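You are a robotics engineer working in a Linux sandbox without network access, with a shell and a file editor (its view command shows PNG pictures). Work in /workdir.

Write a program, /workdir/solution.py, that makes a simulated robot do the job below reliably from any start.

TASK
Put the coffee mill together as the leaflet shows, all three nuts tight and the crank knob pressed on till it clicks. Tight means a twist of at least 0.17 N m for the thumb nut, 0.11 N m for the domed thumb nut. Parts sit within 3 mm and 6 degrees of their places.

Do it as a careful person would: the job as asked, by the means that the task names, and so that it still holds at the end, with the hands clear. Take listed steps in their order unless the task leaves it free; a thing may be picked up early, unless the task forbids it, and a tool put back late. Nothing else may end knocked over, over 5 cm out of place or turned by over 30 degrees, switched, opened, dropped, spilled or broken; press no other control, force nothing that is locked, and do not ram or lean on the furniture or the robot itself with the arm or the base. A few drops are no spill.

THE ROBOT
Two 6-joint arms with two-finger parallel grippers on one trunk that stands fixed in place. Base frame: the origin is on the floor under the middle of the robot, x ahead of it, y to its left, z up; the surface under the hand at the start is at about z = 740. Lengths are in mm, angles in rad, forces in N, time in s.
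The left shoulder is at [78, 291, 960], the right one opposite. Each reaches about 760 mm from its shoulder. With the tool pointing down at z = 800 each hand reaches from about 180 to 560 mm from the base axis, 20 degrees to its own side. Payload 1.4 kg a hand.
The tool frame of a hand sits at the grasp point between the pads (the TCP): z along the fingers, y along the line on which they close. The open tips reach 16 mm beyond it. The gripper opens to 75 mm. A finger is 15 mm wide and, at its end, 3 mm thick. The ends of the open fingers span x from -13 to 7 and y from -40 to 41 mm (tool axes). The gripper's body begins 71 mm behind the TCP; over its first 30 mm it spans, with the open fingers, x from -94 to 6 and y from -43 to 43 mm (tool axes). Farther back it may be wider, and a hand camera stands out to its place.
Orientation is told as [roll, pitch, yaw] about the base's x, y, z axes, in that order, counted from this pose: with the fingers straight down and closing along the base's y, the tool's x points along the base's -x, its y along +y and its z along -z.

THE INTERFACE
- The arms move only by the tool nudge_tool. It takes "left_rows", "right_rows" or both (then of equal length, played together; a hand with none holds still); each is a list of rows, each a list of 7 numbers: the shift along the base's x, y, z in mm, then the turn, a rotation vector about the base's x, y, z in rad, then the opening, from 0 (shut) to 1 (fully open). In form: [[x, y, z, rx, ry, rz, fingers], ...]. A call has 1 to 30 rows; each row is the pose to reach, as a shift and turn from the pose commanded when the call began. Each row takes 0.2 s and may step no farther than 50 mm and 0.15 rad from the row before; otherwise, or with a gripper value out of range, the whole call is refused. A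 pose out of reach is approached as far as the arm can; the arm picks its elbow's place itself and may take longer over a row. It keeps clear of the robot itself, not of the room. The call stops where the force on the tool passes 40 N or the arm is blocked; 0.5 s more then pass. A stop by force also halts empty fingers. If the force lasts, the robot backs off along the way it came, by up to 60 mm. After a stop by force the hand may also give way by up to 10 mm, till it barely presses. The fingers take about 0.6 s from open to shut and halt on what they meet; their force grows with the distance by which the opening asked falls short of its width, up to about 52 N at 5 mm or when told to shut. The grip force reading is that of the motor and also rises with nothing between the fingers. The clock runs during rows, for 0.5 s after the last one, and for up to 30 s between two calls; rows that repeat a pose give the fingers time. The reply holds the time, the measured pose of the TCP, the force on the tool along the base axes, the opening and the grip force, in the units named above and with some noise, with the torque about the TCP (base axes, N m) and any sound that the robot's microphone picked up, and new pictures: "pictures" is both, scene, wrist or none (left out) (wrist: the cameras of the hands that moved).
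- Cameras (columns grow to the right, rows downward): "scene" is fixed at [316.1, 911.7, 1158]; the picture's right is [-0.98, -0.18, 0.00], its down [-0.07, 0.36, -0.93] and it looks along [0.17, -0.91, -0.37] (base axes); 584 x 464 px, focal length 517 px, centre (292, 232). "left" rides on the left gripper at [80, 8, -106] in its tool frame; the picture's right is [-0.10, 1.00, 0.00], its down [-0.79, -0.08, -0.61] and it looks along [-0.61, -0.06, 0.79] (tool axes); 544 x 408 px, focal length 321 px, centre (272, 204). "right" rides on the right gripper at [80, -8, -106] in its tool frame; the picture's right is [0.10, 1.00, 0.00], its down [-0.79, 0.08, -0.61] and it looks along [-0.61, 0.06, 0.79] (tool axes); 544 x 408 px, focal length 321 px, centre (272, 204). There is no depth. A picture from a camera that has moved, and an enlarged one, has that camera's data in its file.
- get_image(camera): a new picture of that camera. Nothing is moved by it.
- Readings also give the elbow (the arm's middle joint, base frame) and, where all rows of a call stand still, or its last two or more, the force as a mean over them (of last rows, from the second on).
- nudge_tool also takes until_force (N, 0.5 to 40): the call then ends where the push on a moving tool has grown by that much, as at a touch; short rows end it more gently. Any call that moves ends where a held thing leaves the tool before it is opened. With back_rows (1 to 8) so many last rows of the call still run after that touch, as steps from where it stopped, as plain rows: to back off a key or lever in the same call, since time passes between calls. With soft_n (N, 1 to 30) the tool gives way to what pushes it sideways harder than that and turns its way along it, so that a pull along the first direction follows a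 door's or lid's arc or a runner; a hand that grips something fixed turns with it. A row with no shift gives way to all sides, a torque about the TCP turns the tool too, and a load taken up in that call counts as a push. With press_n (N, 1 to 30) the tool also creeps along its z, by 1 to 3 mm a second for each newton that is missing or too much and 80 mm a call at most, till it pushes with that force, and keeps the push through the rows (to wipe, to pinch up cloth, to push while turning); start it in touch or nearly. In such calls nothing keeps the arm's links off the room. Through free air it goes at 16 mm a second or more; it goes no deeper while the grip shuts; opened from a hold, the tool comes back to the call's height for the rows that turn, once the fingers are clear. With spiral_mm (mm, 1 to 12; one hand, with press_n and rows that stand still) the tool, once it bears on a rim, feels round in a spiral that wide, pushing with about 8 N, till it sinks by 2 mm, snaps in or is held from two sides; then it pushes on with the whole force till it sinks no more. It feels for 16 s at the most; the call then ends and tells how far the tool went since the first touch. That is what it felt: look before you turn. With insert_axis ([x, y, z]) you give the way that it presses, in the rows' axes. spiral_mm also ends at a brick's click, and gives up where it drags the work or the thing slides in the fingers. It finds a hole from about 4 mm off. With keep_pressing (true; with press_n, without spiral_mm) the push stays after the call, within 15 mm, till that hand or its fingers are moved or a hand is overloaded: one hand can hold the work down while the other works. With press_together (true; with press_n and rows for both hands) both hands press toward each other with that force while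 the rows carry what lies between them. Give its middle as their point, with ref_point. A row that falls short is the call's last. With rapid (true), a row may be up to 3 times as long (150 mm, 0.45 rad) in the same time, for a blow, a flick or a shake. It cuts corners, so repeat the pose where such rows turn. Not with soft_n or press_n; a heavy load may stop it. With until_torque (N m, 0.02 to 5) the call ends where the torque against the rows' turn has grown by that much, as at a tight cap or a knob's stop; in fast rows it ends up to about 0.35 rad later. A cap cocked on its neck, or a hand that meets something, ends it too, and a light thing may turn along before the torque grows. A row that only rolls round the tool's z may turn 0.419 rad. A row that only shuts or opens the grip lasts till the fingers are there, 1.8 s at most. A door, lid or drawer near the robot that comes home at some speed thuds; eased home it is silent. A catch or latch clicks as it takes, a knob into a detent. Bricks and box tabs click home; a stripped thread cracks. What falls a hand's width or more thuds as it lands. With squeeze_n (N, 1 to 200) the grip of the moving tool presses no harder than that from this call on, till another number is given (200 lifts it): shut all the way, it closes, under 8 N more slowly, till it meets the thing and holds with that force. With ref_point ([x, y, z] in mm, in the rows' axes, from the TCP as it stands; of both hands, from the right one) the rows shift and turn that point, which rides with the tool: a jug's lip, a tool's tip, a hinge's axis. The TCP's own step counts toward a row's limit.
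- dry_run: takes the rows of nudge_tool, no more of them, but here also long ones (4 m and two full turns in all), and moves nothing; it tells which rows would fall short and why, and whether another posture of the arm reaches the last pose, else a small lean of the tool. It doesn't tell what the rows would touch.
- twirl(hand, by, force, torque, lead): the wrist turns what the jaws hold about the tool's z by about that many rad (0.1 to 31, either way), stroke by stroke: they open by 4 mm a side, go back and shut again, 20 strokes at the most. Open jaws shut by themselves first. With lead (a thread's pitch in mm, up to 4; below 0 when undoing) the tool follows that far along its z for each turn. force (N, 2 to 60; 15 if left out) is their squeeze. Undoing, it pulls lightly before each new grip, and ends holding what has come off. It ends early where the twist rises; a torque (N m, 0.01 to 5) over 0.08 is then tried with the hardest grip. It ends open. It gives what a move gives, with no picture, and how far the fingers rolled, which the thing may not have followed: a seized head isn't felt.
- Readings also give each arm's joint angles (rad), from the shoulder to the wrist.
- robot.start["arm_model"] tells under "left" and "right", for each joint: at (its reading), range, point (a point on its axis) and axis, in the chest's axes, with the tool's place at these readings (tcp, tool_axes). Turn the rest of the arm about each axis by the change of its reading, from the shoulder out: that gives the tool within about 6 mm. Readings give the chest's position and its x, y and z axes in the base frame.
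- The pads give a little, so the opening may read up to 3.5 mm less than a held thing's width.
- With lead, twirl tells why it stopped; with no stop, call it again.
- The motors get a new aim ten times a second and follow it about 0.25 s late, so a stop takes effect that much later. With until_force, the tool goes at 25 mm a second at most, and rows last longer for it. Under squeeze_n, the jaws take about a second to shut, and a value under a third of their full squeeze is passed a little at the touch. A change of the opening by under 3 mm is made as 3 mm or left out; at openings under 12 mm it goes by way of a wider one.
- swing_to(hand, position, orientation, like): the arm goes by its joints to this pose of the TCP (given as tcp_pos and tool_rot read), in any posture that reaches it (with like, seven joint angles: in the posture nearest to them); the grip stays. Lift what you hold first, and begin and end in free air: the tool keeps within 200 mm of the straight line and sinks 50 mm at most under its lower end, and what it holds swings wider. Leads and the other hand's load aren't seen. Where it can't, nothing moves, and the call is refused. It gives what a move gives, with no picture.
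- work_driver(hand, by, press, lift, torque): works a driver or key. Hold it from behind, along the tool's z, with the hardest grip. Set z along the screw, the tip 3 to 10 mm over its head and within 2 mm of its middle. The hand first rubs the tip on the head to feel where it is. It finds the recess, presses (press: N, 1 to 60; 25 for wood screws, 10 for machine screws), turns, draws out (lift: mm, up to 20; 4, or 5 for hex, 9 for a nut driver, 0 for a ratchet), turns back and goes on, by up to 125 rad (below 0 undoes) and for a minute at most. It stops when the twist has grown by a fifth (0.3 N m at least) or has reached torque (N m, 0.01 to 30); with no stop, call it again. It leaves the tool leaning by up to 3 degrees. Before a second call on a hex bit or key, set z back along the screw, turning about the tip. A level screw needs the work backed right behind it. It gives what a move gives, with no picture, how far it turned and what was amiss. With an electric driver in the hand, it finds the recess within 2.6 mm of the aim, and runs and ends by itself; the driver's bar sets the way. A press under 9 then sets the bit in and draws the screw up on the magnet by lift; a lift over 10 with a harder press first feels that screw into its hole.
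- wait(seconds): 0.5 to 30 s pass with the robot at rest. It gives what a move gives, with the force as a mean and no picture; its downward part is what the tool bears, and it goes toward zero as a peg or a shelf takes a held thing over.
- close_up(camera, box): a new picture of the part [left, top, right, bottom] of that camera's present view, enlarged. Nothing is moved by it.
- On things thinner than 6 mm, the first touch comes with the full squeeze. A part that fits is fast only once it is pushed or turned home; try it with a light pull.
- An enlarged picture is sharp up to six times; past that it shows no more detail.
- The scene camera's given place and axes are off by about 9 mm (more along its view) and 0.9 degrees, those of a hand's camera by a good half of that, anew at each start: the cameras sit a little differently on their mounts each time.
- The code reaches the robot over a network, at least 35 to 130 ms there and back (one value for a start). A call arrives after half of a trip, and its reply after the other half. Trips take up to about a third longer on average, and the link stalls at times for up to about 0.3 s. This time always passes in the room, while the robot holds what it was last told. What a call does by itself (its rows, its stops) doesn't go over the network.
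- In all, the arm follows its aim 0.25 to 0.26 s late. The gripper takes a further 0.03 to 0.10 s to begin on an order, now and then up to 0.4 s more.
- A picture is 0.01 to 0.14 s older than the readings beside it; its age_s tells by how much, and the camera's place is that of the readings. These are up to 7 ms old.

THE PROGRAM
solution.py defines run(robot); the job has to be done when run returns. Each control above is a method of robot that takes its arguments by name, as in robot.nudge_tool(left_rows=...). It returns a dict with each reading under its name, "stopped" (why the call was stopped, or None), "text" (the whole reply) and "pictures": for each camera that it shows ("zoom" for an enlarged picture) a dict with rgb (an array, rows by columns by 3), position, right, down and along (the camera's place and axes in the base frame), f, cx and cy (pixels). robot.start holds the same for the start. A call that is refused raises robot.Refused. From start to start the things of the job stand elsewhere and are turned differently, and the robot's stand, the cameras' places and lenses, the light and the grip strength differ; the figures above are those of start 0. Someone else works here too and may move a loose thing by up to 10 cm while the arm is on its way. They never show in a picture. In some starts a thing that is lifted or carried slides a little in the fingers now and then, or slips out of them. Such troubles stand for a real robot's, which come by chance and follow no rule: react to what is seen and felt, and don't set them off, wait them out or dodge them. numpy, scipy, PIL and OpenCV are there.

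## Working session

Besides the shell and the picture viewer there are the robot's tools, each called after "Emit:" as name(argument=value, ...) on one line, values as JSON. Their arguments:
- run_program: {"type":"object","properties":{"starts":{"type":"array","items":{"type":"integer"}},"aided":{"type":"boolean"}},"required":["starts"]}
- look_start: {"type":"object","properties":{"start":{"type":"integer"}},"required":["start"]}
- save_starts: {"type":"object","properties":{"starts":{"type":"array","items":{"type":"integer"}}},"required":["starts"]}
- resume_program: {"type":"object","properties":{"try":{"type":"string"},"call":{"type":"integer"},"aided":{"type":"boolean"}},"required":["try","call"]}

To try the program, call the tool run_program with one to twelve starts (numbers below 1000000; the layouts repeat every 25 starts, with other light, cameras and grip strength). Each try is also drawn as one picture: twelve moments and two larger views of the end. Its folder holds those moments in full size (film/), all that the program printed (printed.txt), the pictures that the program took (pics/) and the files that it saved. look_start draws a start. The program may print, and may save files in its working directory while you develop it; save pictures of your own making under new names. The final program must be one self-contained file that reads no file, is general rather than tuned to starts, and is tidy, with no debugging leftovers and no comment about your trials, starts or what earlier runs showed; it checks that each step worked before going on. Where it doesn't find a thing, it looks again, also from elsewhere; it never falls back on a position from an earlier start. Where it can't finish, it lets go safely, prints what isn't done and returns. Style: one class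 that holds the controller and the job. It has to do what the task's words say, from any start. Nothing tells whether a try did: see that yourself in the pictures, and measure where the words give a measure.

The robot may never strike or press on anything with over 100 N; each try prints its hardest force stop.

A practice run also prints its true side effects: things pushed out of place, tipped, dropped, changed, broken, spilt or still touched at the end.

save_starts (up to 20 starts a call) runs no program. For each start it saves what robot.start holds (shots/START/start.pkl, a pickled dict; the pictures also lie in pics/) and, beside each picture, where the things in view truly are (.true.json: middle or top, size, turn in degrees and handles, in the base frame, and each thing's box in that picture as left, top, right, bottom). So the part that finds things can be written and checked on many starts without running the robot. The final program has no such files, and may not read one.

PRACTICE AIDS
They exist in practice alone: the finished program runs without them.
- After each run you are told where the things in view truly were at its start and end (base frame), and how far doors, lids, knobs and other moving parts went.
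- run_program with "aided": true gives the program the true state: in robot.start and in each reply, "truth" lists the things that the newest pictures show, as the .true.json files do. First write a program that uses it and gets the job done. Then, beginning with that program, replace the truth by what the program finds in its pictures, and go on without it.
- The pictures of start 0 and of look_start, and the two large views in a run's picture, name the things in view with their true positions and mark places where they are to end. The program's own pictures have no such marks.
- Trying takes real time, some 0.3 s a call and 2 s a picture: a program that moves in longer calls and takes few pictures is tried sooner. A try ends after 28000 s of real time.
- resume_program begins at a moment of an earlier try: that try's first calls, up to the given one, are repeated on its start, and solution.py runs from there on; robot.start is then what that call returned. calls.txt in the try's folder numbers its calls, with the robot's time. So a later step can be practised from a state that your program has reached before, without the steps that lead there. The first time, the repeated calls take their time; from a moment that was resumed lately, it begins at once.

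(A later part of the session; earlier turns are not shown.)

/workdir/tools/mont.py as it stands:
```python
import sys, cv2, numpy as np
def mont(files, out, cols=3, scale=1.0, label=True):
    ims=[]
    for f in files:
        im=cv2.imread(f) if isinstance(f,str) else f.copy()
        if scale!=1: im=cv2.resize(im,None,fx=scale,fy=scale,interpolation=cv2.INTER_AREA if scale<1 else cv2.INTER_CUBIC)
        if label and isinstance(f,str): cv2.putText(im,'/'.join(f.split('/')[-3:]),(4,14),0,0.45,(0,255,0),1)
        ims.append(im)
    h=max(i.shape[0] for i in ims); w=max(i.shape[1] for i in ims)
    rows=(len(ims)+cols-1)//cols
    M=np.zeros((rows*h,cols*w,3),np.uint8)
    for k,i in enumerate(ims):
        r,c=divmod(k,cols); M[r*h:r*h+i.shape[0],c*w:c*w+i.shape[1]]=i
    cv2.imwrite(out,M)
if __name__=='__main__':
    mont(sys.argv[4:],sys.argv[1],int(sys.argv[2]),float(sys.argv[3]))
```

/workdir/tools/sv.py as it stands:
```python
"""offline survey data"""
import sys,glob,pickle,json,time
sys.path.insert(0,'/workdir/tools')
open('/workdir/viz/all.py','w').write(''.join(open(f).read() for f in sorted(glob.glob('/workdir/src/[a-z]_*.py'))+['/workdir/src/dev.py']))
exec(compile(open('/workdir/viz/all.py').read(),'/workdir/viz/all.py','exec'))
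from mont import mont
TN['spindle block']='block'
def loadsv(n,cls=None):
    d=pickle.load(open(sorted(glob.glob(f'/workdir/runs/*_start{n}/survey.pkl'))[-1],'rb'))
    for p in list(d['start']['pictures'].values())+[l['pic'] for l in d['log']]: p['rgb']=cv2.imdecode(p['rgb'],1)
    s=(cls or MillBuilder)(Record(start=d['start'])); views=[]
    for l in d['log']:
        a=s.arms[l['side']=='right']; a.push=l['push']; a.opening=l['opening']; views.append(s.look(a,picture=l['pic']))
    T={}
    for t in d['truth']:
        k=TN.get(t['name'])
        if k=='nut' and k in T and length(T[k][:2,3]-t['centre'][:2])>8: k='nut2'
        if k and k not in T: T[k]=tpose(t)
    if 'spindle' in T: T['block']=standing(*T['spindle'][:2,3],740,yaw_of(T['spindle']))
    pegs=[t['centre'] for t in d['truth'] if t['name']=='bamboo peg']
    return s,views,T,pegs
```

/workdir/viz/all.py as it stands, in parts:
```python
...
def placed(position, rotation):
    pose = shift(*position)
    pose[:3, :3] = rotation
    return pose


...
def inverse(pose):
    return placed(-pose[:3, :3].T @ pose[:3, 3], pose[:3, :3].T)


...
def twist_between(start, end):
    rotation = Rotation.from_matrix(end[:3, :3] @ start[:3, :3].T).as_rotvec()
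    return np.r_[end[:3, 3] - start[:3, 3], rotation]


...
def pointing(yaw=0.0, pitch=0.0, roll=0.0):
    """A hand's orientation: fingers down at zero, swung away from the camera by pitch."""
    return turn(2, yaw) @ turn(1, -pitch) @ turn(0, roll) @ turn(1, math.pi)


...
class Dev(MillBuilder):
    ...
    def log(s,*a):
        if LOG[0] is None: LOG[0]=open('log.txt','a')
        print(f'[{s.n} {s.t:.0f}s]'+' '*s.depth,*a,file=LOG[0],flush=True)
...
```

```bash
cd /workdir; cat /tmp/d1.txt; sed -n '/===== drawer/,/===== first nut/p' runs/042_start112/log.txt | cut -c1-170 | grep -v ' at \[' | head -90
```

```text
105 1515s cpu190 relays 4 casemoves 1 setbacks 0 poor 0 crash 0 The coffee mill is put together.
106 1270s cpu74 relays 1 casemoves 1 setbacks 0 poor 0 crash 0 The coffee mill is put together.
107 1281s cpu159 relays 2 casemoves 1 setbacks 0 poor 0 crash 0 The coffee mill is put together.
108 1243s cpu124 relays 1 casemoves 1 setbacks 0 poor 1 crash 0 The coffee mill is put together.
109 1312s cpu200 relays 2 casemoves 2 setbacks 0 poor 0 crash 0 The coffee mill is put together.
110 1295s cpu68 relays 1 casemoves 2 setbacks 0 poor 0 crash 0 The coffee mill is put together.
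111 1398s cpu66 relays 0 casemoves 1 setbacks 0 poor 0 crash 0 The coffee mill is put together.
121 924s cpu241 relays 3 casemoves 1 setbacks 4 poor 0 crash 1 washer: neither hand can take the washer to its seat
122 1429s cpu199 relays 4 casemoves 2 setbacks 0 poor 0 crash 0 The coffee mill is put together.
123 1199s cpu135 relays 1 casemoves 1 setbacks 0 poor 0 crash 0 The coffee mill is put together.
119 1339s cpu86 relays 2 casemoves 2 setbacks 0 poor 0 crash 0 The coffee mill is put together.
100 1331s cpu155 relays 3 casemoves 2 setbacks 0 poor 0 crash 0 The coffee mill is put together.
103 1294s cpu124 relays 3 casemoves 2 setbacks 0 poor 0 crash 0 The coffee mill is put together.
[24 60s] ===== drawer cpu 43
[24 60s] choose_site -> (368.0,134.0,740.0 y-102.0 t0.0,0.0)
[24 60s] choose_dock -> (360.7,149.9,740.0 y-15.0 t0.0,0.0)
[24 60s] pick left case (317,154,838 y-93 p13)
[29 101s]  see l case 0.90/409 d [ 0.8  1.6  0.2 -0.5  0.5  0.2] (361.5,151.4,740.2 y-92.7 t0.5,0.5) T@0(368,153,740 y-92 t0)
[32 107s]  grip l {'squeeze_n': 200} 42.2 (319,156,838 y-93 p13)
[34 110s]  weigh case 7.0 miss [  0.7  -2.5   1.8 -16.2  -1.1   3.4] perN [-0.  -4.1 -3.6 -1.4  2.3 -2.3]
[35 110s]  see l case* 0.79/405 d [ 0.1 -1.9  2.7 -0.5  0.6  1.2] (356.6,155.7,784.3 y-91.5 t1.5,-0.3) T@0(362,156,780 y-91 t1)
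[35 110s]  held (356.6,155.7,784.3 y-91.5 t1.5,-0.3)
[35 110s] set_down (360.7,149.9,740.0 y-15.0 t0.0,0.0)
[37 115s]  see l case* 0.87/404 d [ 0.3 -0.2 -0.1 -0.1 -0.1 -0. ] (361.8,150.9,780.0 y-15.9 t-0.8,-0.4) T@0(369,153,778 y-15 t1)
[37 115s]  held (361.8,150.9,780.0 y-15.9 t-0.8,-0.4)
[39 120s]  let_go (349,107,839 y-16 p14)
[43 124s]  see l case 0.89/417 d [ 2.3 -2.   1.  -0.3 -0.1  0.3] (363.0,147.9,741.0 y-14.7 t-0.1,0.3) T@0(372,152,740 y-14 t0)
[43 124s] relay drawer
[43 124s]  pick right drawer (232,168,786 y70 p13)
[47 136s]   see r drawer 0.82/754 d [ 1.2  0.6 -0.   1.2 -0.1 -0. ] (208.8,180.2,740.0 y-20.3 t-0.1,-1.2) T@0(215,182,740 y-20 t0)
[50 140s]   grip r {'squeeze_n': 200} 3.1 (233,169,786 y70 p13)
[52 143s]   weigh drawer 0.9 miss [ 1.1 -0.5 12.3 -1.5 -0.9  0.7] perN [ 0.  -6.3 -3.5 -0.7  3.3 -1.9]
[53 143s]   see r drawer* 0.72/605 d [-1.8 -2.2  0.9  1.   0.1  0.1] (226.2,180.8,788.1 y-20.2 t-0.1,-1.3) T@0(234,183,787 y-20 t0)
[53 143s]   held (226.2,180.8,788.1 y-20.2 t-0.1,-1.3)
[53 143s]  set_down (310.0,-0.1,740.0 y-15.0 t0.0,0.0)
[55 149s]   see r drawer* 0.81/584 d [ 0.7  1.1 -4.4  2.4 -1.2 -0.1] (309.6,2.8,775.5 y-15.7 t-1.4,-2.5) T@0(319,8,773 y-15 t2)
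[55 149s]   held (309.6,2.8,775.5 y-15.7 t-1.4,-2.5)
[57 153s]   let_go (336,-5,791 y75 p10)
[61 157s]   see r drawer 0.83/695 d [ 0.9  2.1  1.1  1.  -0.1  0.3] (310.9,2.0,741.1 y-14.7 t-0.1,-1.0) T@0(320,7,740 y-14 t0)
[61 157s] pick left drawer (300,-34,790 y-15 p13)
[65 169s]  see l drawer 0.76/1075 d [ 0.2  2.7 -1.  -0.2 -0.7  1. ] (311.1,4.7,740.1 y-13.7 t-0.8,-0.8) T@0(320,7,740 y-14 t0)
[68 174s]  grip l {'squeeze_n': 200} 7.0 (302,-30,791 y-13 p13)
[70 176s]  weigh drawer 0.9 miss [-1.6  0.9  2.2 -1.5 -1.1 -0.6] perN [-0.  -4.7 -2.9  0.   2.4 -1.5]
[71 176s]  see l drawer* 0.70/881 d [ 1.1 -0.6  1.9 -0.3 -0.4 -0. ] (308.9,6.6,785.1 y-13.8 t-0.2,-0.1) T@0(318,10,784 y-14 t1)
[71 176s]  held (308.9,6.6,785.1 y-13.8 t-0.2,-0.1)
[73 178s] see l drawer* 0.75/935 d [-0.2  1.1  0.7 -0.2  0.   0. ] (324.1,18.0,792.1 y-14.0 t0.1,-0.2) T@0(335,21,791 y-14 t1)
[73 178s] held (324.1,18.0,792.1 y-14.0 t0.1,-0.2)
[74 178s] see l case 0.86/152 d [ 0.1  1.5 -0.4  0.3 -0.2  0.2] (363.1,149.3,740.6 y-14.5 t-0.2,0.1) T@0(372,152,740 y-14 t0)
[81 192s] see l case 0.85/260 d [-1.3 -0.6  1.6 -0.3  0.6  0.3] (361.8,148.7,742.3 y-14.2 t0.4,0.3) T@0(372,152,740 y-14 t0)
[82 196s] let_go (340,53,801 y-14 p13)
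[85 200s] shut_drawer 
[87 202s]  see l case 0.65/1007 d [-2.6  0.4  0.2  0.4  0.3  0.2] (359.2,149.0,742.5 y-14.0 t0.7,-0.0) T@0(372,152,740 y-14 t0)
[92 214s]  see l case 0.72/865 d [ 3.3  2.  -0.9  0.1 -0.6 -0.8] (362.5,151.0,741.6 y-14.8 t0.1,-0.1) T@0(372,152,740 y-14 t0)
[93 214s]  see l drawer 0.67/452 d [-0.3 -0.9  0.7 -0.2 -0.1 -0.2] (354.0,119.2,751.2 y-15.0 t0.0,0.1) T@0(365,121,750 y-14 t0)
[93 214s] ===== case cpu 69
[93 214s] choose_site -> (368.0,134.0,740.0 y-102.0 t0.0,0.0)
[93 214s] pick left case (350,109,839 y-15 p13)
[96 244s]  see l case 0.82/474 d [ 1.1 -2.2 -0.  -0.2 -0.2  0.2] (363.6,148.9,741.5 y-14.6 t-0.2,0.1) T@0(372,152,740 y-14 t0)
[99 249s]  grip l {'squeeze_n': 200} 42.2 (351,107,840 y-14 p13)
[101 252s]  weigh case 7.9 miss [ -3.2   3.6 -10.    9.6  -4.7   5.5] perN [-0.  -4.1 -3.2 -0.3  3.9 -2.1]
[102 252s]  see l case* 0.78/465 d [ 1.6 -0.7  1.7 -0.2 -0.1 -0.1] (363.1,153.1,784.6 y-15.0 t-0.3,-0.2) T@0(370,155,782 y-14 t0)
[102 252s]  held (363.1,153.1,784.6 y-15.0 t-0.3,-0.2)
[102 252s] set_down (368.0,134.0,740.0 y-102.0 t0.0,0.0)
[104 260s]  see l case* 0.79/465 d [ 0.1 -0.2 -0.1 -0.1 -0.1  0. ] (366.5,137.7,781.0 y-101.8 t0.1,-0.3) T@0(370,138,779 y-101 t1)
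[104 260s]  held (366.5,137.7,781.0 y-101.8 t0.1,-0.3)
[106 265s]  let_go (326,147,840 y-102 p13)
[110 270s]  see l case 0.74/510 d [-0.5  3.7  0.9  0.   0.6  0.1] (367.5,137.7,740.9 y-101.9 t0.6,-0.0) T@0(373,138,740 y-102 t0)
[110 270s] shut_drawer 
[113 280s]  see l case 0.75/758 d [-1.7 -6.9  0.1  0.3 -0.4 -0.3] (365.8,130.7,741.0 y-102.2 t0.3,-0.3) T@0(373,138,740 y-102 t0)
[118 290s]  see l case 0.78/813 d [ 0.8  1.1  0.5  0.  -0.   0.6] (366.6,131.8,741.5 y-101.6 t0.2,-0.3) T@0(373,138,740 y-102 t0)
[119 290s]  see l drawer 0.72/464 d [-0.6 -0.4  0.1  0.1  0.1 -0.1] (334.7,137.8,750.8 y-101.7 t0.3,-0.4) T@0(342,144,750 y-102 t0)
[119 290s] ===== ring cpu 101
[119 290s] pick left ring (487,35,771 y15 p13)
[122 297s]  see l ring 0.96/624 d [-1.8 -1.2 -0.5 -0.1  0.2 -0. ] (487.5,34.6,739.5 y-0.0 t0.2,0.1) T@0(497,40,740 y4 t0)
[125 303s]  grip l {'squeeze_n': 200} 42.9 (486,35,772 y15 p13)
[127 306s]  weigh ring 1.4 miss [ -0.3 -15.3  12.4 -10.7   1.9   1.4] perN [-0.  -6.1 -3.4 -0.5 -0.1  0.2]
[128 306s]  see l ring* 0.93/635 d [ 1.3  0.5  2.6 -0.2  0.5  0. ] (483.6,36.1,779.3 y-0.1 t1.1,-0.3) T@0(493,42,777 y4 t1)
[128 306s]  held (483.6,36.1,779.3 y-0.1 t1.1,-0.3)
[130 310s] see l ring* 0.95/639 d [-0.1  0.   0.1  0.1 -0.1 -0. ] (364.9,134.2,851.5 y-26.8 t-0.2,-0.6) T@0(373,138,851 y-23 t1)
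[130 310s] held (364.9,134.2,851.5 y-26.8 t-0.2,-0.6)
[131 310s] see l case 0.90/235 d [-1.1  2.7 -1.  -0.6 -0.6 -0.5] (365.5,134.5,740.5 y-102.1 t-0.3,0.3) T@0(373,138,740 y-102 t0)
[131 310s] slide_on [-0.3  1.  -0. ] (362,134,881 y-12 p13)
[138 322s] slide_on -> True
[138 322s] lower 
[141 330s] lower -> False
[142 332s] weigh ring 1.4 miss [-1.5 -0.6 -9.7  6.3  2.   0.1] perN [-0.  -4.2 -3.3 -0.7 -0.2  0.2]
[143 332s] see l ring* 0.98/642 d [ 0.2 -0.1 -3.4 -0.2 -0.9  0. ] (361.4,137.3,844.2 y-27.0 t-1.0,0.5) T@0(369,141,843 y-23 t2)
[143 332s] held (361.4,137.3,844.2 y-27.0 t-1.0,0.5)
[144 332s] see l case 0.85/280 d [ 0.1 -0.   0.5 -0.1 -0.   0. ] (365.7,134.5,741.0 y-102.0 t-0.4,0.4) T@0(373,138,740 y-102 t0)
[144 332s] slide_on [ 0.3 -1.   0. ] (359,138,877 y-12 p14)
[150 341s] slide_on -> True
[150 341s] lower 
[151 343s] lower -> True
[151 343s] let_go (364,135,854 y-12 p13)
[154 347s] confirm 
[155 347s]  see l case 0.83/578 d [ 0.7 -0.1 -0.7 -0.5 -0.7 -0.5] (366.3,134.4,740.3 y-102.5 t-1.1,0.9) T@0(373,138,740 y-102 t0)
[156 347s]  see l ring 0.99/807 d [-0.5  0.4  0.1  0.9  0.9  0. ] (364.4,136.0,818.4 y-102.5 t-0.2,0.0) T@0(373,139,818 y-23 t0)
[156 347s] ===== spindle cpu 106
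[156 347s] pick right spindle (513,-56,829 y-21 p25)
[160 358s]  see r spindle 0.73/331 d [-0.4 -2.3  1.8  0.   0.2 -0.3] (515.0,-59.8,749.8 y-96.6 t0.2,-0.0) T@0(523,-52,748 y-96 t0)
[163 362s]  grip r {'squeeze_n': 200} 9.0 (513,-59,832 y-22 p25)
[165 365s]  weigh spindle 1.1 miss [  0.8   4.6 -19.8  14.3  -1.9  -1.1] perN [ 0.  -6.4 -4.  -1.6 -2.  -0.8]
[166 365s]  see r spindle* 0.71/242 d [ 0.6  0.2 -2.4  0.8  1.1 -0.9] (513.9,-59.6,788.6 y-97.5 t1.3,-0.7) T@0(520,-53,786 y-96 t0)
```

```bash
cd /workdir; sed -n '/===== spindle/,/===== lid/p' runs/042_start112/log.txt | cut -c1-150 | grep -v ' held \|weigh\|stroke' | sed -n '8,200p' | awk '/ at \[/{sub(/^.* at /,""); printf "%s",$0; next}{print}' | head -70; grep stroke runs/042_start112/log.txt | awk '{printf "%s ",$5}'
```

```text
[171 373s] lower 
[-0.5 -2.8 43.9][-0.7 -1.1 36.1][-0.9 -0.6 27.3][-0.8 -0.6 19.2][-0.8  0.2 12. ][-0.7  0.2  6. ][-0.6 -0.4  2.1][ 1.6 -0.2 -0.2][178 386s] lower -> True
[178 386s] let_go (366,129,887 y64 p28)
[181 391s] confirm 
[182 391s]  see r case 0.62/611 d [-1.9  0.1 -2.8 -0.   0.3  0.3] (368.8,137.4,739.7 y-102.4 t-0.9,-0.9) T@0(373,138,740 y-102 t0)
[183 391s]  see r spindle 0.90/339 d [ 0.5 -0.3  2.3  0.4  0.1  0.8] (368.3,136.2,802.0 y-101.6 t-0.7,-1.3) T@0(374,139,800 y-11 t0)
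[183 391s] ===== hopper cpu 109
[186 401s] see l case 0.79/1457 d [-3.  -0.7  1.  -1.   0.5  0.4] (365.8,136.7,740.8 y-102.0 t-0.4,0.2) T@0(373,138,740 y-102 t0)
[186 401s] pick left hopper (456,344,788 y-3 p25)
[189 408s]  see l hopper 0.71/654 d [-0.9 -0.3 -1.   0.  -0.8 -0. ] (456.6,306.7,739.0 y-93.1 t-0.8,-0.0) T@0(463,310,740 y-93 t0)
[193 413s]  grip l {'squeeze_n': 200} 4.2 (457,342,787 y-3 p25)
[196 416s]  see l hopper* 0.82/548 d [ 0.2 -0.1  1.   2.2 -1.  -3.1] (453.0,307.6,781.2 y-96.1 t-0.8,-2.4) T@0(460,311,778 y-96 t3)
[199 424s] see l hopper* 0.82/514 d [ 0.2  0.1 -0.2  0.3 -0.1  0.2] (360.6,137.9,869.6 y-101.6 t-0.1,-0.3) T@0(369,141,869 y-101 t1)
[200 424s] see l case 0.85/274 d [-0.2 -1.3  0.7 -0.   0.  -0. ] (365.5,135.4,741.5 y-102.0 t-0.4,0.2) T@0(373,138,740 y-102 t0)
[200 424s] slide_on [ 0.7 -0.7  0. ] (365,175,915 y-8 p24)
[-1.6  1.8  0.8][ 2.7  1.9 -0. ][ 1.2  1.2 -5.5][206 434s] slide_on -> True
[206 434s] lower 
[0.5 1.6 7.9][1.1 1.2 3.1][0.9 1.4 1.5][209 440s] lower -> True
[209 440s] let_go (370,173,878 y-9 p25)
[212 446s] confirm 
[213 446s]  see l case 0.76/840 d [-0.2  0.6  0.9  0.   0.1 -0.1] (365.3,136.1,742.3 y-102.1 t-0.2,0.2) T@0(373,138,740 y-102 t0)
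[214 446s]  see l hopper 0.92/418 d [ 0.3 -0.2 -0.2 -0.1  0.2  0. ] (365.2,136.3,832.2 y-102.1 t-0.1,0.3) T@0(373,139,830 y-101 t0)
[214 446s] ===== first nut cpu 116
[214 446s] pick left first nut (315,-109,770 y30 p13)
[217 454s]  see l first nut 0.95/325 d [-2.  -1.4  0.8  0.1 -0.2 -0. ] (314.3,-109.0,740.8 y-0.0 t-0.2,-0.1) T@0(326,-104,740 y-32 t0)(484,94,740 y14 
[220 460s]  grip l {'squeeze_n': 200} 20.9 (314,-111,771 y30 p13)
[223 462s]  see l first nut* 0.99/272 d [ 2.6 -0.8  2.5 -0.9  1.6  0. ] (312.9,-107.2,783.3 y0.0 t1.9,0.3) T@0(324,-102,781 y-32 t1)(484,94,740 y14 t0
[225 467s] see l first nut* 1.00/270 d [-0.1  0.   0.1 -0.2  0.  -0. ] (402.3,75.2,871.3 y-56.4 t-0.7,0.5) T@0(410,78,872 y-88 t2)(484,94,740 y14 t0)
[226 467s] see l case 0.78/695 d [-0.8  1.4 -2.5  0.4  0.6  0.1] (364.5,137.5,739.9 y-102.0 t0.4,-0.2) T@0(373,138,740 y-102 t0)
[226 467s] slide_on [-0.5  0.9 -0. ] (399,77,899 y-26 p16)
[ 3.  -0.2 -0.1][ 2.7  1.3 -2.7][ 3.9  0.5 -5.7][232 478s] slide_on -> True
[232 478s] lower 
[3.7 0.4 1.8][233 479s] lower -> True
[233 479s] let_go (404,74,869 y-27 p15)
[236 483s] confirm 
[237 483s]  see l case 0.74/769 d [ 0.8 -1.5  0.2 -0.2 -0.3  0. ] (365.3,136.0,740.1 y-102.0 t0.1,0.1) T@0(374,138,740 y-102 t0)
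[238 483s]  see l first nut 0.96/402 d [ 0.5 -0.3 -0.6 -0.2 -0.4  0. ] (406.4,73.5,839.5 y-102.0 t-0.3,0.3) T@0(414,77,840 y-87 t0)(484,94,740 y14 t0)
[238 483s] tighten 
[238 483s]  free_arc -> [-150.6   78.6]
[240 491s]  see l case 0.79/1560 d [ 1.4 -3.7  2.4  0.8 -0.1 -0.3] (366.7,132.3,742.4 y-102.2 t-0.0,-0.7) T@0(374,138,740 y-102 t0)
[290 610s]  grip l {'squeeze_n': 200} 20.5 (408,70,864 y79 p0)
[294 616s] ===== second nut cpu 125
[294 616s] pick left second nut (477,89,768 y-60 p0)
[298 626s]  see l second nut 0.96/321 d [-0.9  1.8 -0.2 -0.5 -0.  -0. ] (475.9,91.6,739.8 y-0.0 t-0.0,0.5) T@0(414,73,834 y-115 t0)(484,94,740 y14 t0)
[301 631s]  grip l {'squeeze_n': 200} 20.5 (479,91,770 y-60 p1)
[304 634s]  see l second nut* 0.93/245 d [ 3.  -1.6  2.1 -0.4  0.3  0. ] (475.8,93.0,782.6 y-0.0 t0.7,0.2) T@0(414,73,834 y-115 t0)(484,94,781 y15 t1)
[306 641s] see l second nut* 0.94/244 d [-0.   0.   0.1  0.1 -0.2 -0. ] (324.6,192.7,872.2 y92.6 t-0.3,-0.9) T@0(414,73,834 y-115 t0)(333,198,872 y108
[307 641s] see l case 0.72/1527 d [-1.1 -2.3 -2.6 -0.6 -0.5 -0.4] (365.6,130.0,739.9 y-102.6 t-0.5,-0.1) T@0(374,135,740 y-102 t0)
[307 641s] slide_on [0.9 0.5 0. ] (324,192,900 y33 p2)
[-3.1 -2.7  2.1][ 1.1 -1.8 -1.1][ 0.6 -2.8 -5.6][313 652s] slide_on -> True
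[313 652s] lower 
[ 0.7 -2.7  2. ][ 0.7 -3.1  2.2][ 0.7 -2.9  2.2][316 660s] lower -> True
[316 660s] let_go (327,193,869 y32 p1)
[319 663s] confirm 
[320 663s]  see l case 0.65/1826 d [-0.5 -0.1  1.  -0.3 -0.1  0.1] (365.0,129.9,740.9 y-102.5 t-0.7,0.2) T@0(374,136,740 y-102 t0)
[321 663s]  see l second nut 0.99/362 d [ 0.7 -0.7  0.9  0.4  0.3  0. ] (324.7,192.0,841.2 y-102.5 t-0.3,-0.2) T@0(414,74,834 y-115 t0)(334,198,840 y1
[321 663s] tighten 
[321 663s]  free_arc -> [-13.5  98.2]
[323 669s]  see l case 0.62/1039 d [ 3.  -0.5  0.3 -0.   0.4 -0.3] (368.0,129.4,741.2 y-102.8 t-0.2,0.2) T@0(374,136,740 y-102 t0)
[412 829s]  grip l {'squeeze_n': 200} 20.2 (327,194,863 y99 p0)
[416 834s] ===== lid cpu 134
0.09 0.08 0.06 0.08 0.08 0.05 0.07 0.1 0.09 0.11 0.11 0.09 0.06 0.08 0.13 0.07 0.17 0.22 0.33 0.08 0.08 0.07 0.07 0.09 0.03 0.08 0.12 0.07 0.1 0.05 0.09 0.1 0.08 0.08 0.08 0.1 0.08 0.09 0.1 0.09 0.07 0.07 0.07 0.08 0.14 0.28 0.32 
```

View /workdir/runs/042_start112/film.png

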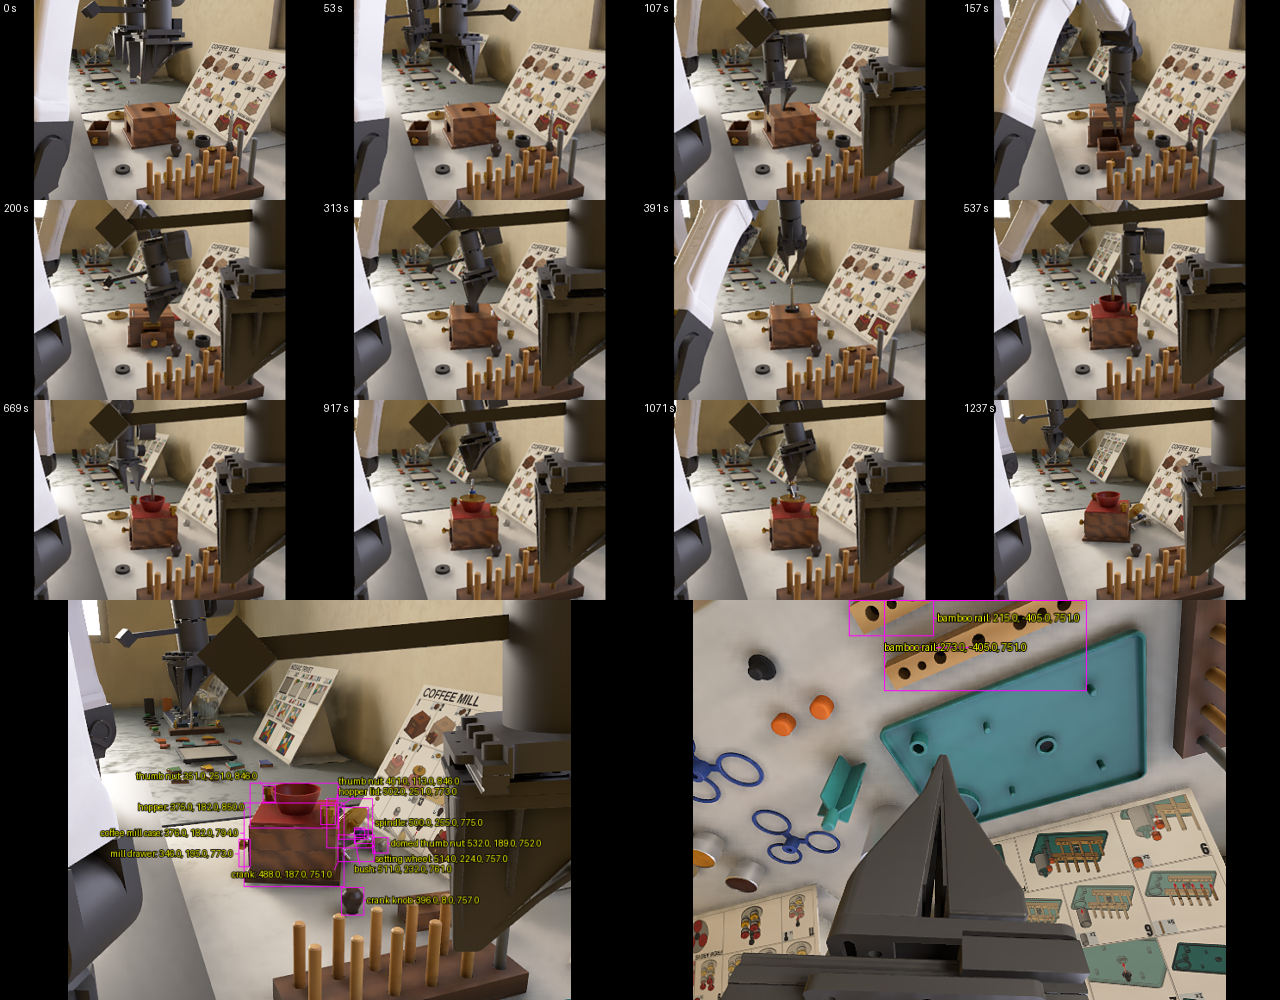

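```bash
cd /workdir; cat > tools/lg.sh <<'E'
#!/bin/bash
# lg.sh run from to
sed -n "/===== $2/,/===== $3/p" /workdir/runs/$1/log.txt | grep -v ' held \|weigh\|stroke\|lower $\|confirm' | sed -E 's/^\[([0-9]+) [0-9]+s\] */\1 /; s/T@0//; s/\.[0-9]([,) ])/\1/g; s/\[ +/[/g; s/  +/ /g; s/\{.squeeze_n.: ([0-9]+)\}/\1/' | cut -c1-${4:-140} | awk '/ at \[/{sub(/^.* at /,""); printf "%s",$0; next}{print}'
E
chmod +x tools/lg.sh; sed -n '/===== lid/,$p' runs/042_start112/log.txt | grep -v ' held \|weigh\|stroke\|lower $\|confirm\| see l case' | sed -E 's/^\[([0-9]+) [0-9]+s\] */\1 /; s/T@0//; s/\[ +/[/g; s/  +/ /g; s/\{.squeeze_n.: ([0-9]+)\}/\1/' | cut -c1-150 | awk '/ at \[/{sub(/^.* at /,""); printf "%s",$0; next}{print}' | head -95
```

```text
416 ===== lid cpu 134
416 pick left lid (305,359,768 y15 p13)
419 see l lid 0.94/540 d [-1.8 -2. 0.2 0.2 0.1 0. ] (305.2,357.3,740.2 y0.0 t0.1,-0.2) (313,361,740 y85 t0)
422 grip l 200 20.9 (303,357,769 y15 p13)
425 see l lid* 0.96/519 d [1.3 0.7 2.8 0.4 0.3 0. ] (306.3,358.5,785.1 y-0.0 t0.2,-0.4) (314,361,785 y85 t0)
427 see l lid* 0.91/525 d [0.1 0. -0. -0. -0.2 0. ] (365.1,130.6,952.1 y-42.7 t-0.4,0.5) (372,133,951 y43 t1)
429 see l spindle 0.93/392 d [0.5 0.5 3.3 0.3 -0.7 0. ] (367.9,130.1,803.4 y-101.6 t-1.3,1.1) (374,133,800 y-11 t0)
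[1.6 0.5 71. ][1.1 0.9 62.8][1.6 -0.5 55.3][1.3 0.3 48.9][2. 0.3 41.9][2.2 -0.6 35.1][2.3 0.6 28.7][1.7 0. 21.3][2.3 -0. 14.6][1.3 0.3 7.2][2.7 -1.2 2.7][1.7 -1.1 1.1]441 lower -> True
441 let_go (363,132,895 y-26 p15)
446 see l spindle 0.88/637 d [0.7 0.8 -0.9 0.6 -0.2 0.5] (366.9,131.3,799.6 y-101.3 t-0.2,0.1) (373,133,800 y-11 t0)
447 see l lid 0.92/475 d [0.4 0.3 -0.8 0.1 -0.3 -0. ] (366.6,131.5,863.7 y-101.3 t-0.3,0.6) (373,134,864 y44 t0)
447 ===== bush cpu 139
447 pick left bush (400,-51,759 y-30 p13)
450 see l bush 1.00/336 d [-1.7 1.2 0. -0.4 -0.2 0. ] (400.1,-50.9,740.0 y0.0 t-0.2,0.4) (411,-48,740 y-63 t0)
453 grip l 200 16.7 (399,-50,760 y-30 p13)
456 see l bush* 0.98/273 d [1.9 -0.8 2.9 -0.7 -0.5 0. ] (399.2,-48.0,783.0 y0.4 t-0.3,0.6) (409,-45,782 y-63 t0)
458 see l bush* 0.97/273 d [-0.1 0.1 0.1 0. 0. 0. ] (364.5,135.1,950.4 y-11.0 t-0.3,0.4) (372,137,950 y-74 t0)
460 see l spindle 0.89/677 d [-0.2 0.6 -0.3 0.5 0.2 -0. ] (366.3,130.8,800.0 y-101.3 t-0.1,0.4) (373,133,800 y-11 t0)
[-0.3 0.2 47.4][1. -1. 38.2][0.2 -0.2 30. ][1.3 -0.4 21.6][1.2 -0.3 12.5][1.4 -0.2 4. ][1.7 -0.8 1.8]467 lower -> True
467 let_go (365,132,905 y-41 p13)
472 see l spindle 0.82/787 d [-0.2 0.6 -0.2 0.5 0.2 0.6] (366.7,130.9,799.9 y-100.7 t-0.1,0.4) (373,133,800 y-11 t0)
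473 see l bush 1.00/245 d [0.4 0.3 0.2 0.2 0. 0. ] (366.9,131.9,886.3 y-100.7 t-0.2,0.6) (373,134,886 y-75 t0)
473 ===== wheel cpu 146
473 pick left wheel (232,-18,759 y-60 p13)
476 see l wheel 0.95/394 d [-0.5 2.2 1.2 -0.4 0.1 0. ] (232.2,-17.1,741.2 y0.0 t0.1,0.4) (242,-16,740 y65 t0)
479 grip l 200 34.8 (230,-14,760 y-60 p13)
482 see l wheel* 0.96/365 d [1. -2.2 2.5 -1. -0.2 -0. ] (233.5,-17.1,784.2 y0.1 t-0.4,0.9) (243,-16,782 y65 t0)
484 see l wheel* 0.97/367 d [-0.1 0.1 0.2 -0. 0.1 -0. ] (364.1,133.9,953.4 y34.3 t-0.8,1.0) (371,136,953 y99 t1)
486 see l spindle 0.83/794 d [0.1 1.1 -0.2 0.8 -0. -0.8] (365.8,131.0,800.5 y-101.7 t0.1,0.0) (373,133,800 y-11 t0)
[-0.9 0.5 35.9][-0. -0.9 26.7][0.9 -1.3 20.1][0.6 -0.9 11.3][0.5 -1.6 3. ][0.6 -1.7 1.5]492 lower -> True
492 let_go (363,132,914 y-26 p12)
497 see l spindle 0.85/796 d [0.5 1. -0.5 0.7 -0.3 0.7] (366.2,131.0,800.1 y-100.9 t-0.3,0.1) (373,133,800 y-11 t0)
498 see l wheel 0.97/418 d [0.1 0. -0.2 0.4 -0.2 -0. ] (366.0,131.5,896.4 y-100.9 t-0.1,0.4) (373,134,896 y98 t0)
498 ===== crank cpu 153
498 pick left crank (232,318,758 y-48 p0)
501 see l crank 0.94/340 d [-0.9 1.9 1. -0.2 -0.2 -0.4] (230.3,320.4,741.0 y132.0 t-0.2,0.2) (210,349,740 y133 t0)
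505 grip l 200 20.9 (231,319,759 y-49 p0)
508 see l crank* 0.95/331 d [1.1 -1.3 4. -0.3 0.9 0.5] (246.4,322.6,788.4 y133.3 t0.3,0.4) (226,350,784 y134 t1)
510 see l crank* 0.91/322 d [0.1 0.3 -0.6 -0.1 1.1 -0.2] (365.4,129.9,951.5 y-101.7 t0.6,1.0) (364,97,950 y-101 t1)
512 see l spindle 0.91/491 d [-0.1 -0.1 0.1 -0.1 0.1 0. ] (365.6,127.6,800.5 y-100.7 t1.0,-0.2) (373,133,800 y-11 t0)
512 slide_on [0. 1. -0.] (365,129,966 y77 p0)
[-0.7 -2.2 1.1][-0.7 0.5 -3.1][-0.9 0.9 -7.3]518 slide_on -> True
[-0.9 0.5 8.2][-0.5 1.2 2. ]520 lower -> True
520 let_go (369,126,922 y78 p4)
525 see l spindle 0.82/947 d [-0.3 -0.3 0.4 -0.1 0.3 -0. ] (363.9,126.4,801.5 y-100.7 t1.5,-0.4) (373,133,800 y-10 t0)
526 see l crank 0.86/356 d [-0.2 -1. 3.6 0.6 0.7 -0. ] (366.2,124.7,908.7 y-100.9 t0.4,-9.0) (366,91,890 y-101 t11)
526 ===== washer cpu 160
526 pick left washer (461,-51,786 y-6 p25)
529 see l washer 1.00/316 d [-2.8 0.3 -0.4 -0.1 -0.2 0. ] (460.9,-51.5,772.6 y-96.3 t-0.2,0.1) (471,-47,773 y-96 t0)
532 grip l 200 18.7 (458,-51,787 y-6 p25)
535 see l washer* 0.99/269 d [1.9 -0.1 3.6 3. -1.5 -0. ] (460.7,-49.1,815.3 y-96.2 t-1.4,-3.4) (470,-44,814 y-96 t4)
537 see l washer* 0.98/268 d [-0. 0. 0.1 0.1 -0.1 -0. ] (365.7,127.3,947.8 y-115.3 t1.3,-0.8) (372,130,948 y-115 t3)
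539 see l spindle 0.65/988 d [-1.7 2.2 1.1 1.4 0.8 0.4] (364.0,132.9,801.1 y-100.8 t1.4,-1.3) (373,133,800 y-10 t0)
539 slide_on [-1. -0. -0.] (362,129,958 y-25 p22)
[3.1 0.6 -1. ][2.2 0.1 -3.1][2.2 0.7 -4.8][-1.5 0.8 -5.3][-0.2 1.2 -8.3]547 slide_on -> True
[-0.1 1.6 2.4][1. 0.6 1.6]549 lower -> True
549 let_go (364,131,932 y-26 p23)
554 see l spindle 0.62/1019 d [-0.4 1.8 -0.2 1.1 0.2 0.6] (365.0,132.0,800.5 y-100.0 t0.6,-1.1) (373,133,800 y-14 t0)
555 see l washer 0.89/257 d [0.5 -0.9 0.2 -0. 0. 0. ] (366.5,129.5,914.9 y-100.0 t0.4,0.1) (373,133,914 y-114 t10)
555 ===== dome cpu 167
555 pick left dome (513,192,760 y-75 p13)
558 see l dome 0.94/362 d [0.6 1.8 -0.8 0.2 -0. 0. ] (514.2,192.2,739.2 y0.0 t-0.0,-0.2) (520,195,740 y-66 t0)
561 grip l 200 22.7 (514,194,759 y-75 p13)
564 see l dome* 0.94/270 d [0.9 -1.8 2.8 2.1 1.6 -0. ] (512.4,194.4,782.3 y0.1 t2.2,-2.3) (519,196,781 y-65 t1)
566 see l dome* 0.93/273 d [-0.1 0.4 0.2 1.4 -0.6 -0. ] (363.1,131.8,950.2 y49.9 t-0.2,-1.2) (371,134,949 y-15 t2)
568 see l spindle 0.68/1086 d [-0.1 1.7 -0.2 1.1 0.1 0.4] (364.9,131.9,800.2 y-99.7 t0.5,-0.8) (373,133,800 y-14 t0)
568 slide_on [1. 0.3 -0. ] (359,133,967 y-25 p15)
[-1. -1.2 -1.2][-2. -1.3 -1.6][-0.6 -1.2 -0.9][1.7 -1. -1.5][1.3 -0.2 -3.7]576 slide_on -> False
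578 see l dome* 0.98/269 d [-0.6 -0. 0. -0.6 2.2 0. ] (363.8,133.3,943.6 y50.4 t2.5,-0.7) (372,135,943 y-13 t0)
580 see l spindle 0.53/1088 d [0.3 0.3 -0.2 0.3 -0.1 -0.8] (366.3,130.7,799.3 y-100.4 t-0.5,0.9) (372,135,819 y-12 t0)
580 slide_on [-1. -0.3 -0. ] (360,135,961 y-24 p15)
[7.2 0.2 13.1][4.7 -0.5 14.1][3.3 -1.2 14.2][2.3 -1.9 14.2][-0.4 -5.1 -3.3]588 slide_on -> True
[-1.1 -5.4 2.9][0.1 -4.8 3.4][0.1 -5.1 3.5]591 lower -> False
593 see l dome* 0.96/247 d [-1.1 0.7 0.6 3.1 3.6 -0.1] (365.3,131.8,944.1 y49.7 t2.9,-1.6) (374,133,943 y-12 t1)
595 see l spindle 0.55/1081 d [-0.4 0.1 -0.3 0.1 0.3 0.6] (366.4,131.4,800.0 y-99.6 t-0.0,0.4) (372,134,819 y-10 t1)
595 slide_on [1. 0.3 -0. ] (362,133,960 y-25 p19)
[-10. -6.8 14.2][-6.8 -6.5 14. ][-5.8 -6.6 13.4][-3.4 -6.4 13.4][-1. -6.2 11.7]603 slide_on -> False
605 see l dome* 0.89/247 d [-0. -0.3 0.2 -1.2 1.3 -0. ] (369.1,131.7,943.8 y50.5 t0.5,2.3) (377,135,943 y-10 t3)
607 see l spindle 0.50/1057 d [-0.9 0.7 -0.4 0.5 0.8 -0.3] (365.0,131.4,799.0 y-100.3 t0.7,0.1) (373,135,820 y-8 t3)
607 slide_on [-1. -0.3 0. ] (365,134,959 y-24 p23)
[9.1 0.1 13.9][7.2 -1.3 14.3][6.5 -2.1 14.5][4.8 -3. 14.3][2.3 -5.8 13.8]615 slide_on -> False
617 see l dome* 0.92/250 d [-1.7 1.3 1.3 3.4 3.3 -0. ] (369.7,130.9,942.9 y49.7 t3.1,-2.6) (379,132,941 y-11 t4)
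619 see l spindle 0.52/1035 d [-0.9 0.3 0.4 0.4 1. -0.2] (366.1,130.5,799.3 y-100.3 t1.3,0.0) (375,133,818 y-7 t4)
619 slide_on [1. 0.3 -0. ] (367,132,957 y-25 p28)
[-7. -4. 14.2][-4.8 -4.1 14.8][-3.1 -4. 14.9][-1.7 -4. 14.7][1.6 -4.9 14. ]627 slide_on -> False
628 SETBACK dome the dome does not go on < finish_part fit
629 grip l 200 22.4 (373,131,958 y-25 p33)
630 set_down (514.2,192.2,739.2 y0.0 t0.0,0.0)
632 see l dome* 0.30/277 d [-3.7 -0.9 -2.3 3.2 1.5 0.1] (523.8,196.0,775.2 y0.8 t-0.4,-2.5) (535,198,762 y25 t98)
633 grip l 200 22.2 (526,198,794 y-74 p33)
633 set_down (514.2,192.2,739.2 y0.0 t0.0,0.0)
635 see l dome* 0.36/249 d [-0.6 0.1 1.9 -1.5 2.6 -0. ] (521.6,192.7,776.1 y-0.3 t0.6,1.3) (529,192,757 y24 t99)
636 grip l 200 22.2 (521,193,790 y-75 p33)
636 set_down (514.2,192.2,739.2 y0.0 t0.0,0.0)
638 see l dome* 0.54/225 d [5.9 -4.2 3.3 0.7 2.2 -0. ] (526.1,188.9,778.6 y-0.1 t0.7,-0.8) (528,192,759 y25 t99)
```

```bash
cd /workdir/tools; cat > t12.py <<'E'
from sv import *
np.set_printoptions(precision=2)
for n in (100,105,112,114,115):
    s,views,T,pegs=loadsv(n); st=s.robot.start
    for a in s.arms:
        p=st['pictures'][a.side]; C=placed(p['position'],np.array([p[k] for k in ('right','down','along')]).T)
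        H=placed(st[a.side+'_tcp_pos'],Rotation.from_euler('xyz',st[a.side+'_tool_rot']).as_matrix())@pointing()
        print(n,a.side,twist_between(a.mount,inverse(H)@C)*[1,1,1,57,57,57],p['f'])
E
python t12.py; for r in 114 115; do grep '\* ' ../runs/042_start$r/log.txt | grep -B0 see | awk '{print}' | sed -E 's/^\[([0-9]+) [0-9]+s\] */\1 /; s/\(.*//' | grep -v 'd \[ *-\?0\.[0-9]* *-\?0\.[0-9]* *-\?0\.' | head -14; done; grep -h 'pick ' ../runs/042_start115/log.txt | head -12
```

```text
100 left [-0.09  0.12 -0.65 -0.01 -0.02 -0.02] 321.1
100 right [ 0.04  0.18  0.3   0.06  0.   -0.01] 321.1
105 left [-0.44 -1.07 -0.35  0.03 -0.12 -0.06] 321.1
105 right [-0.54 -0.39  0.17  0.12 -0.12  0.12] 321.1
112 left [ 3.1   0.38  1.77 -0.14  0.    0.01] 321.1
112 right [-0.22  0.62 -0.   -0.08 -0.    0.03] 321.1
114 left [ 0.11  0.28 -0.46  0.01 -0.   -0.09] 321.1
114 right [-0.11  0.77  0.17  0.02  0.05  0.03] 321.1
115 left [-1.36 -0.06 -0.56  0.03  0.03 -0.05] 321.1
115 right [-1.18 -0.06  0.27 -0.    0.04  0.06] 321.1
34 see l wheel* 0.96/380 d [-0.4  1.1  0.  -0.4 -0.2  0. ] 
51 see l drawer* 0.67/829 d [ 0.9  0.1  1.1 -0.9 -0.2  0. ] 
54 see l drawer* 0.64/841 d [-0.4  0.1 -2.5  1.9 -0.5 -0.3] 
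97 see r first nut* 1.00/324 d [-2.4 -0.4  1.3  0.1  0.7  0. ] 
134 see l case* 0.79/532 d [-1.4  0.4 -0.9  0.2  0.4 -0.1] 
160 see l ring* 0.94/668 d [-2.3  0.7 -0.6  0.1  0.7 -0. ] 
186 see l spindle* 0.75/232 d [-1.2  0.5 -0.9 -0.7 -0.4  2.5] 
225 see l hopper* 0.74/659 d [ 1.3  0.6 -0.7  0.7 -0.6 -2.9] 
335 see l hopper* 0.84/673 d [-1.   1.7 -2.8  1.9 -0.9 -2.9] 
372 see l first nut* 0.94/268 d [-1.5 -0.7  0.5 -0.3  0.1 -0. ] 
452 see l first nut* 0.94/268 d [-1.3  0.1  0.4 -1.2  1.3 -0. ] 
552 see l second nut* 0.97/263 d [-1.5 -0.  -0.5  0.1  1.8 -0. ] 
663 see l lid* 0.94/547 d [-1.9 -0.2  0.1  0.3  0.3  0. ] 
693 see l bush* 0.94/288 d [-1.4  2.2 -0.2 -0.5 -0.4  0. ] 
[24 60s]  pick left wheel (247,225,759 y-75 p13)
[42 123s] pick left drawer (403,42,788 y-99 p0)
[75 190s]  pick left first nut (282,131,768 y-90 p0)
[77 223s] SETBACK case something has been moved < finish_case settle_case stand_case relay pick review
[87 248s]  pick right first nut (288,196,770 y45 p41)
[105 307s] pick left case (396,266,841 y-4 p13)
[114 326s] SETBACK case stopped in row 7 (left hand): the held thing left the tool; the commanded pose is now the measured one < finish_case settle_case stand_case pick withdraw withdraw go drive send
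[125 352s] pick left case (355,220,836 y87 p0)
[151 417s] pick left ring (523,195,771 y-15 p13)
[177 457s] pick left spindle (536,4,829 y-38 p25)
[203 494s] pick left hopper (505,510,788 y45 p25)
[215 514s] pick left hopper (556,454,789 y44 p25)
```

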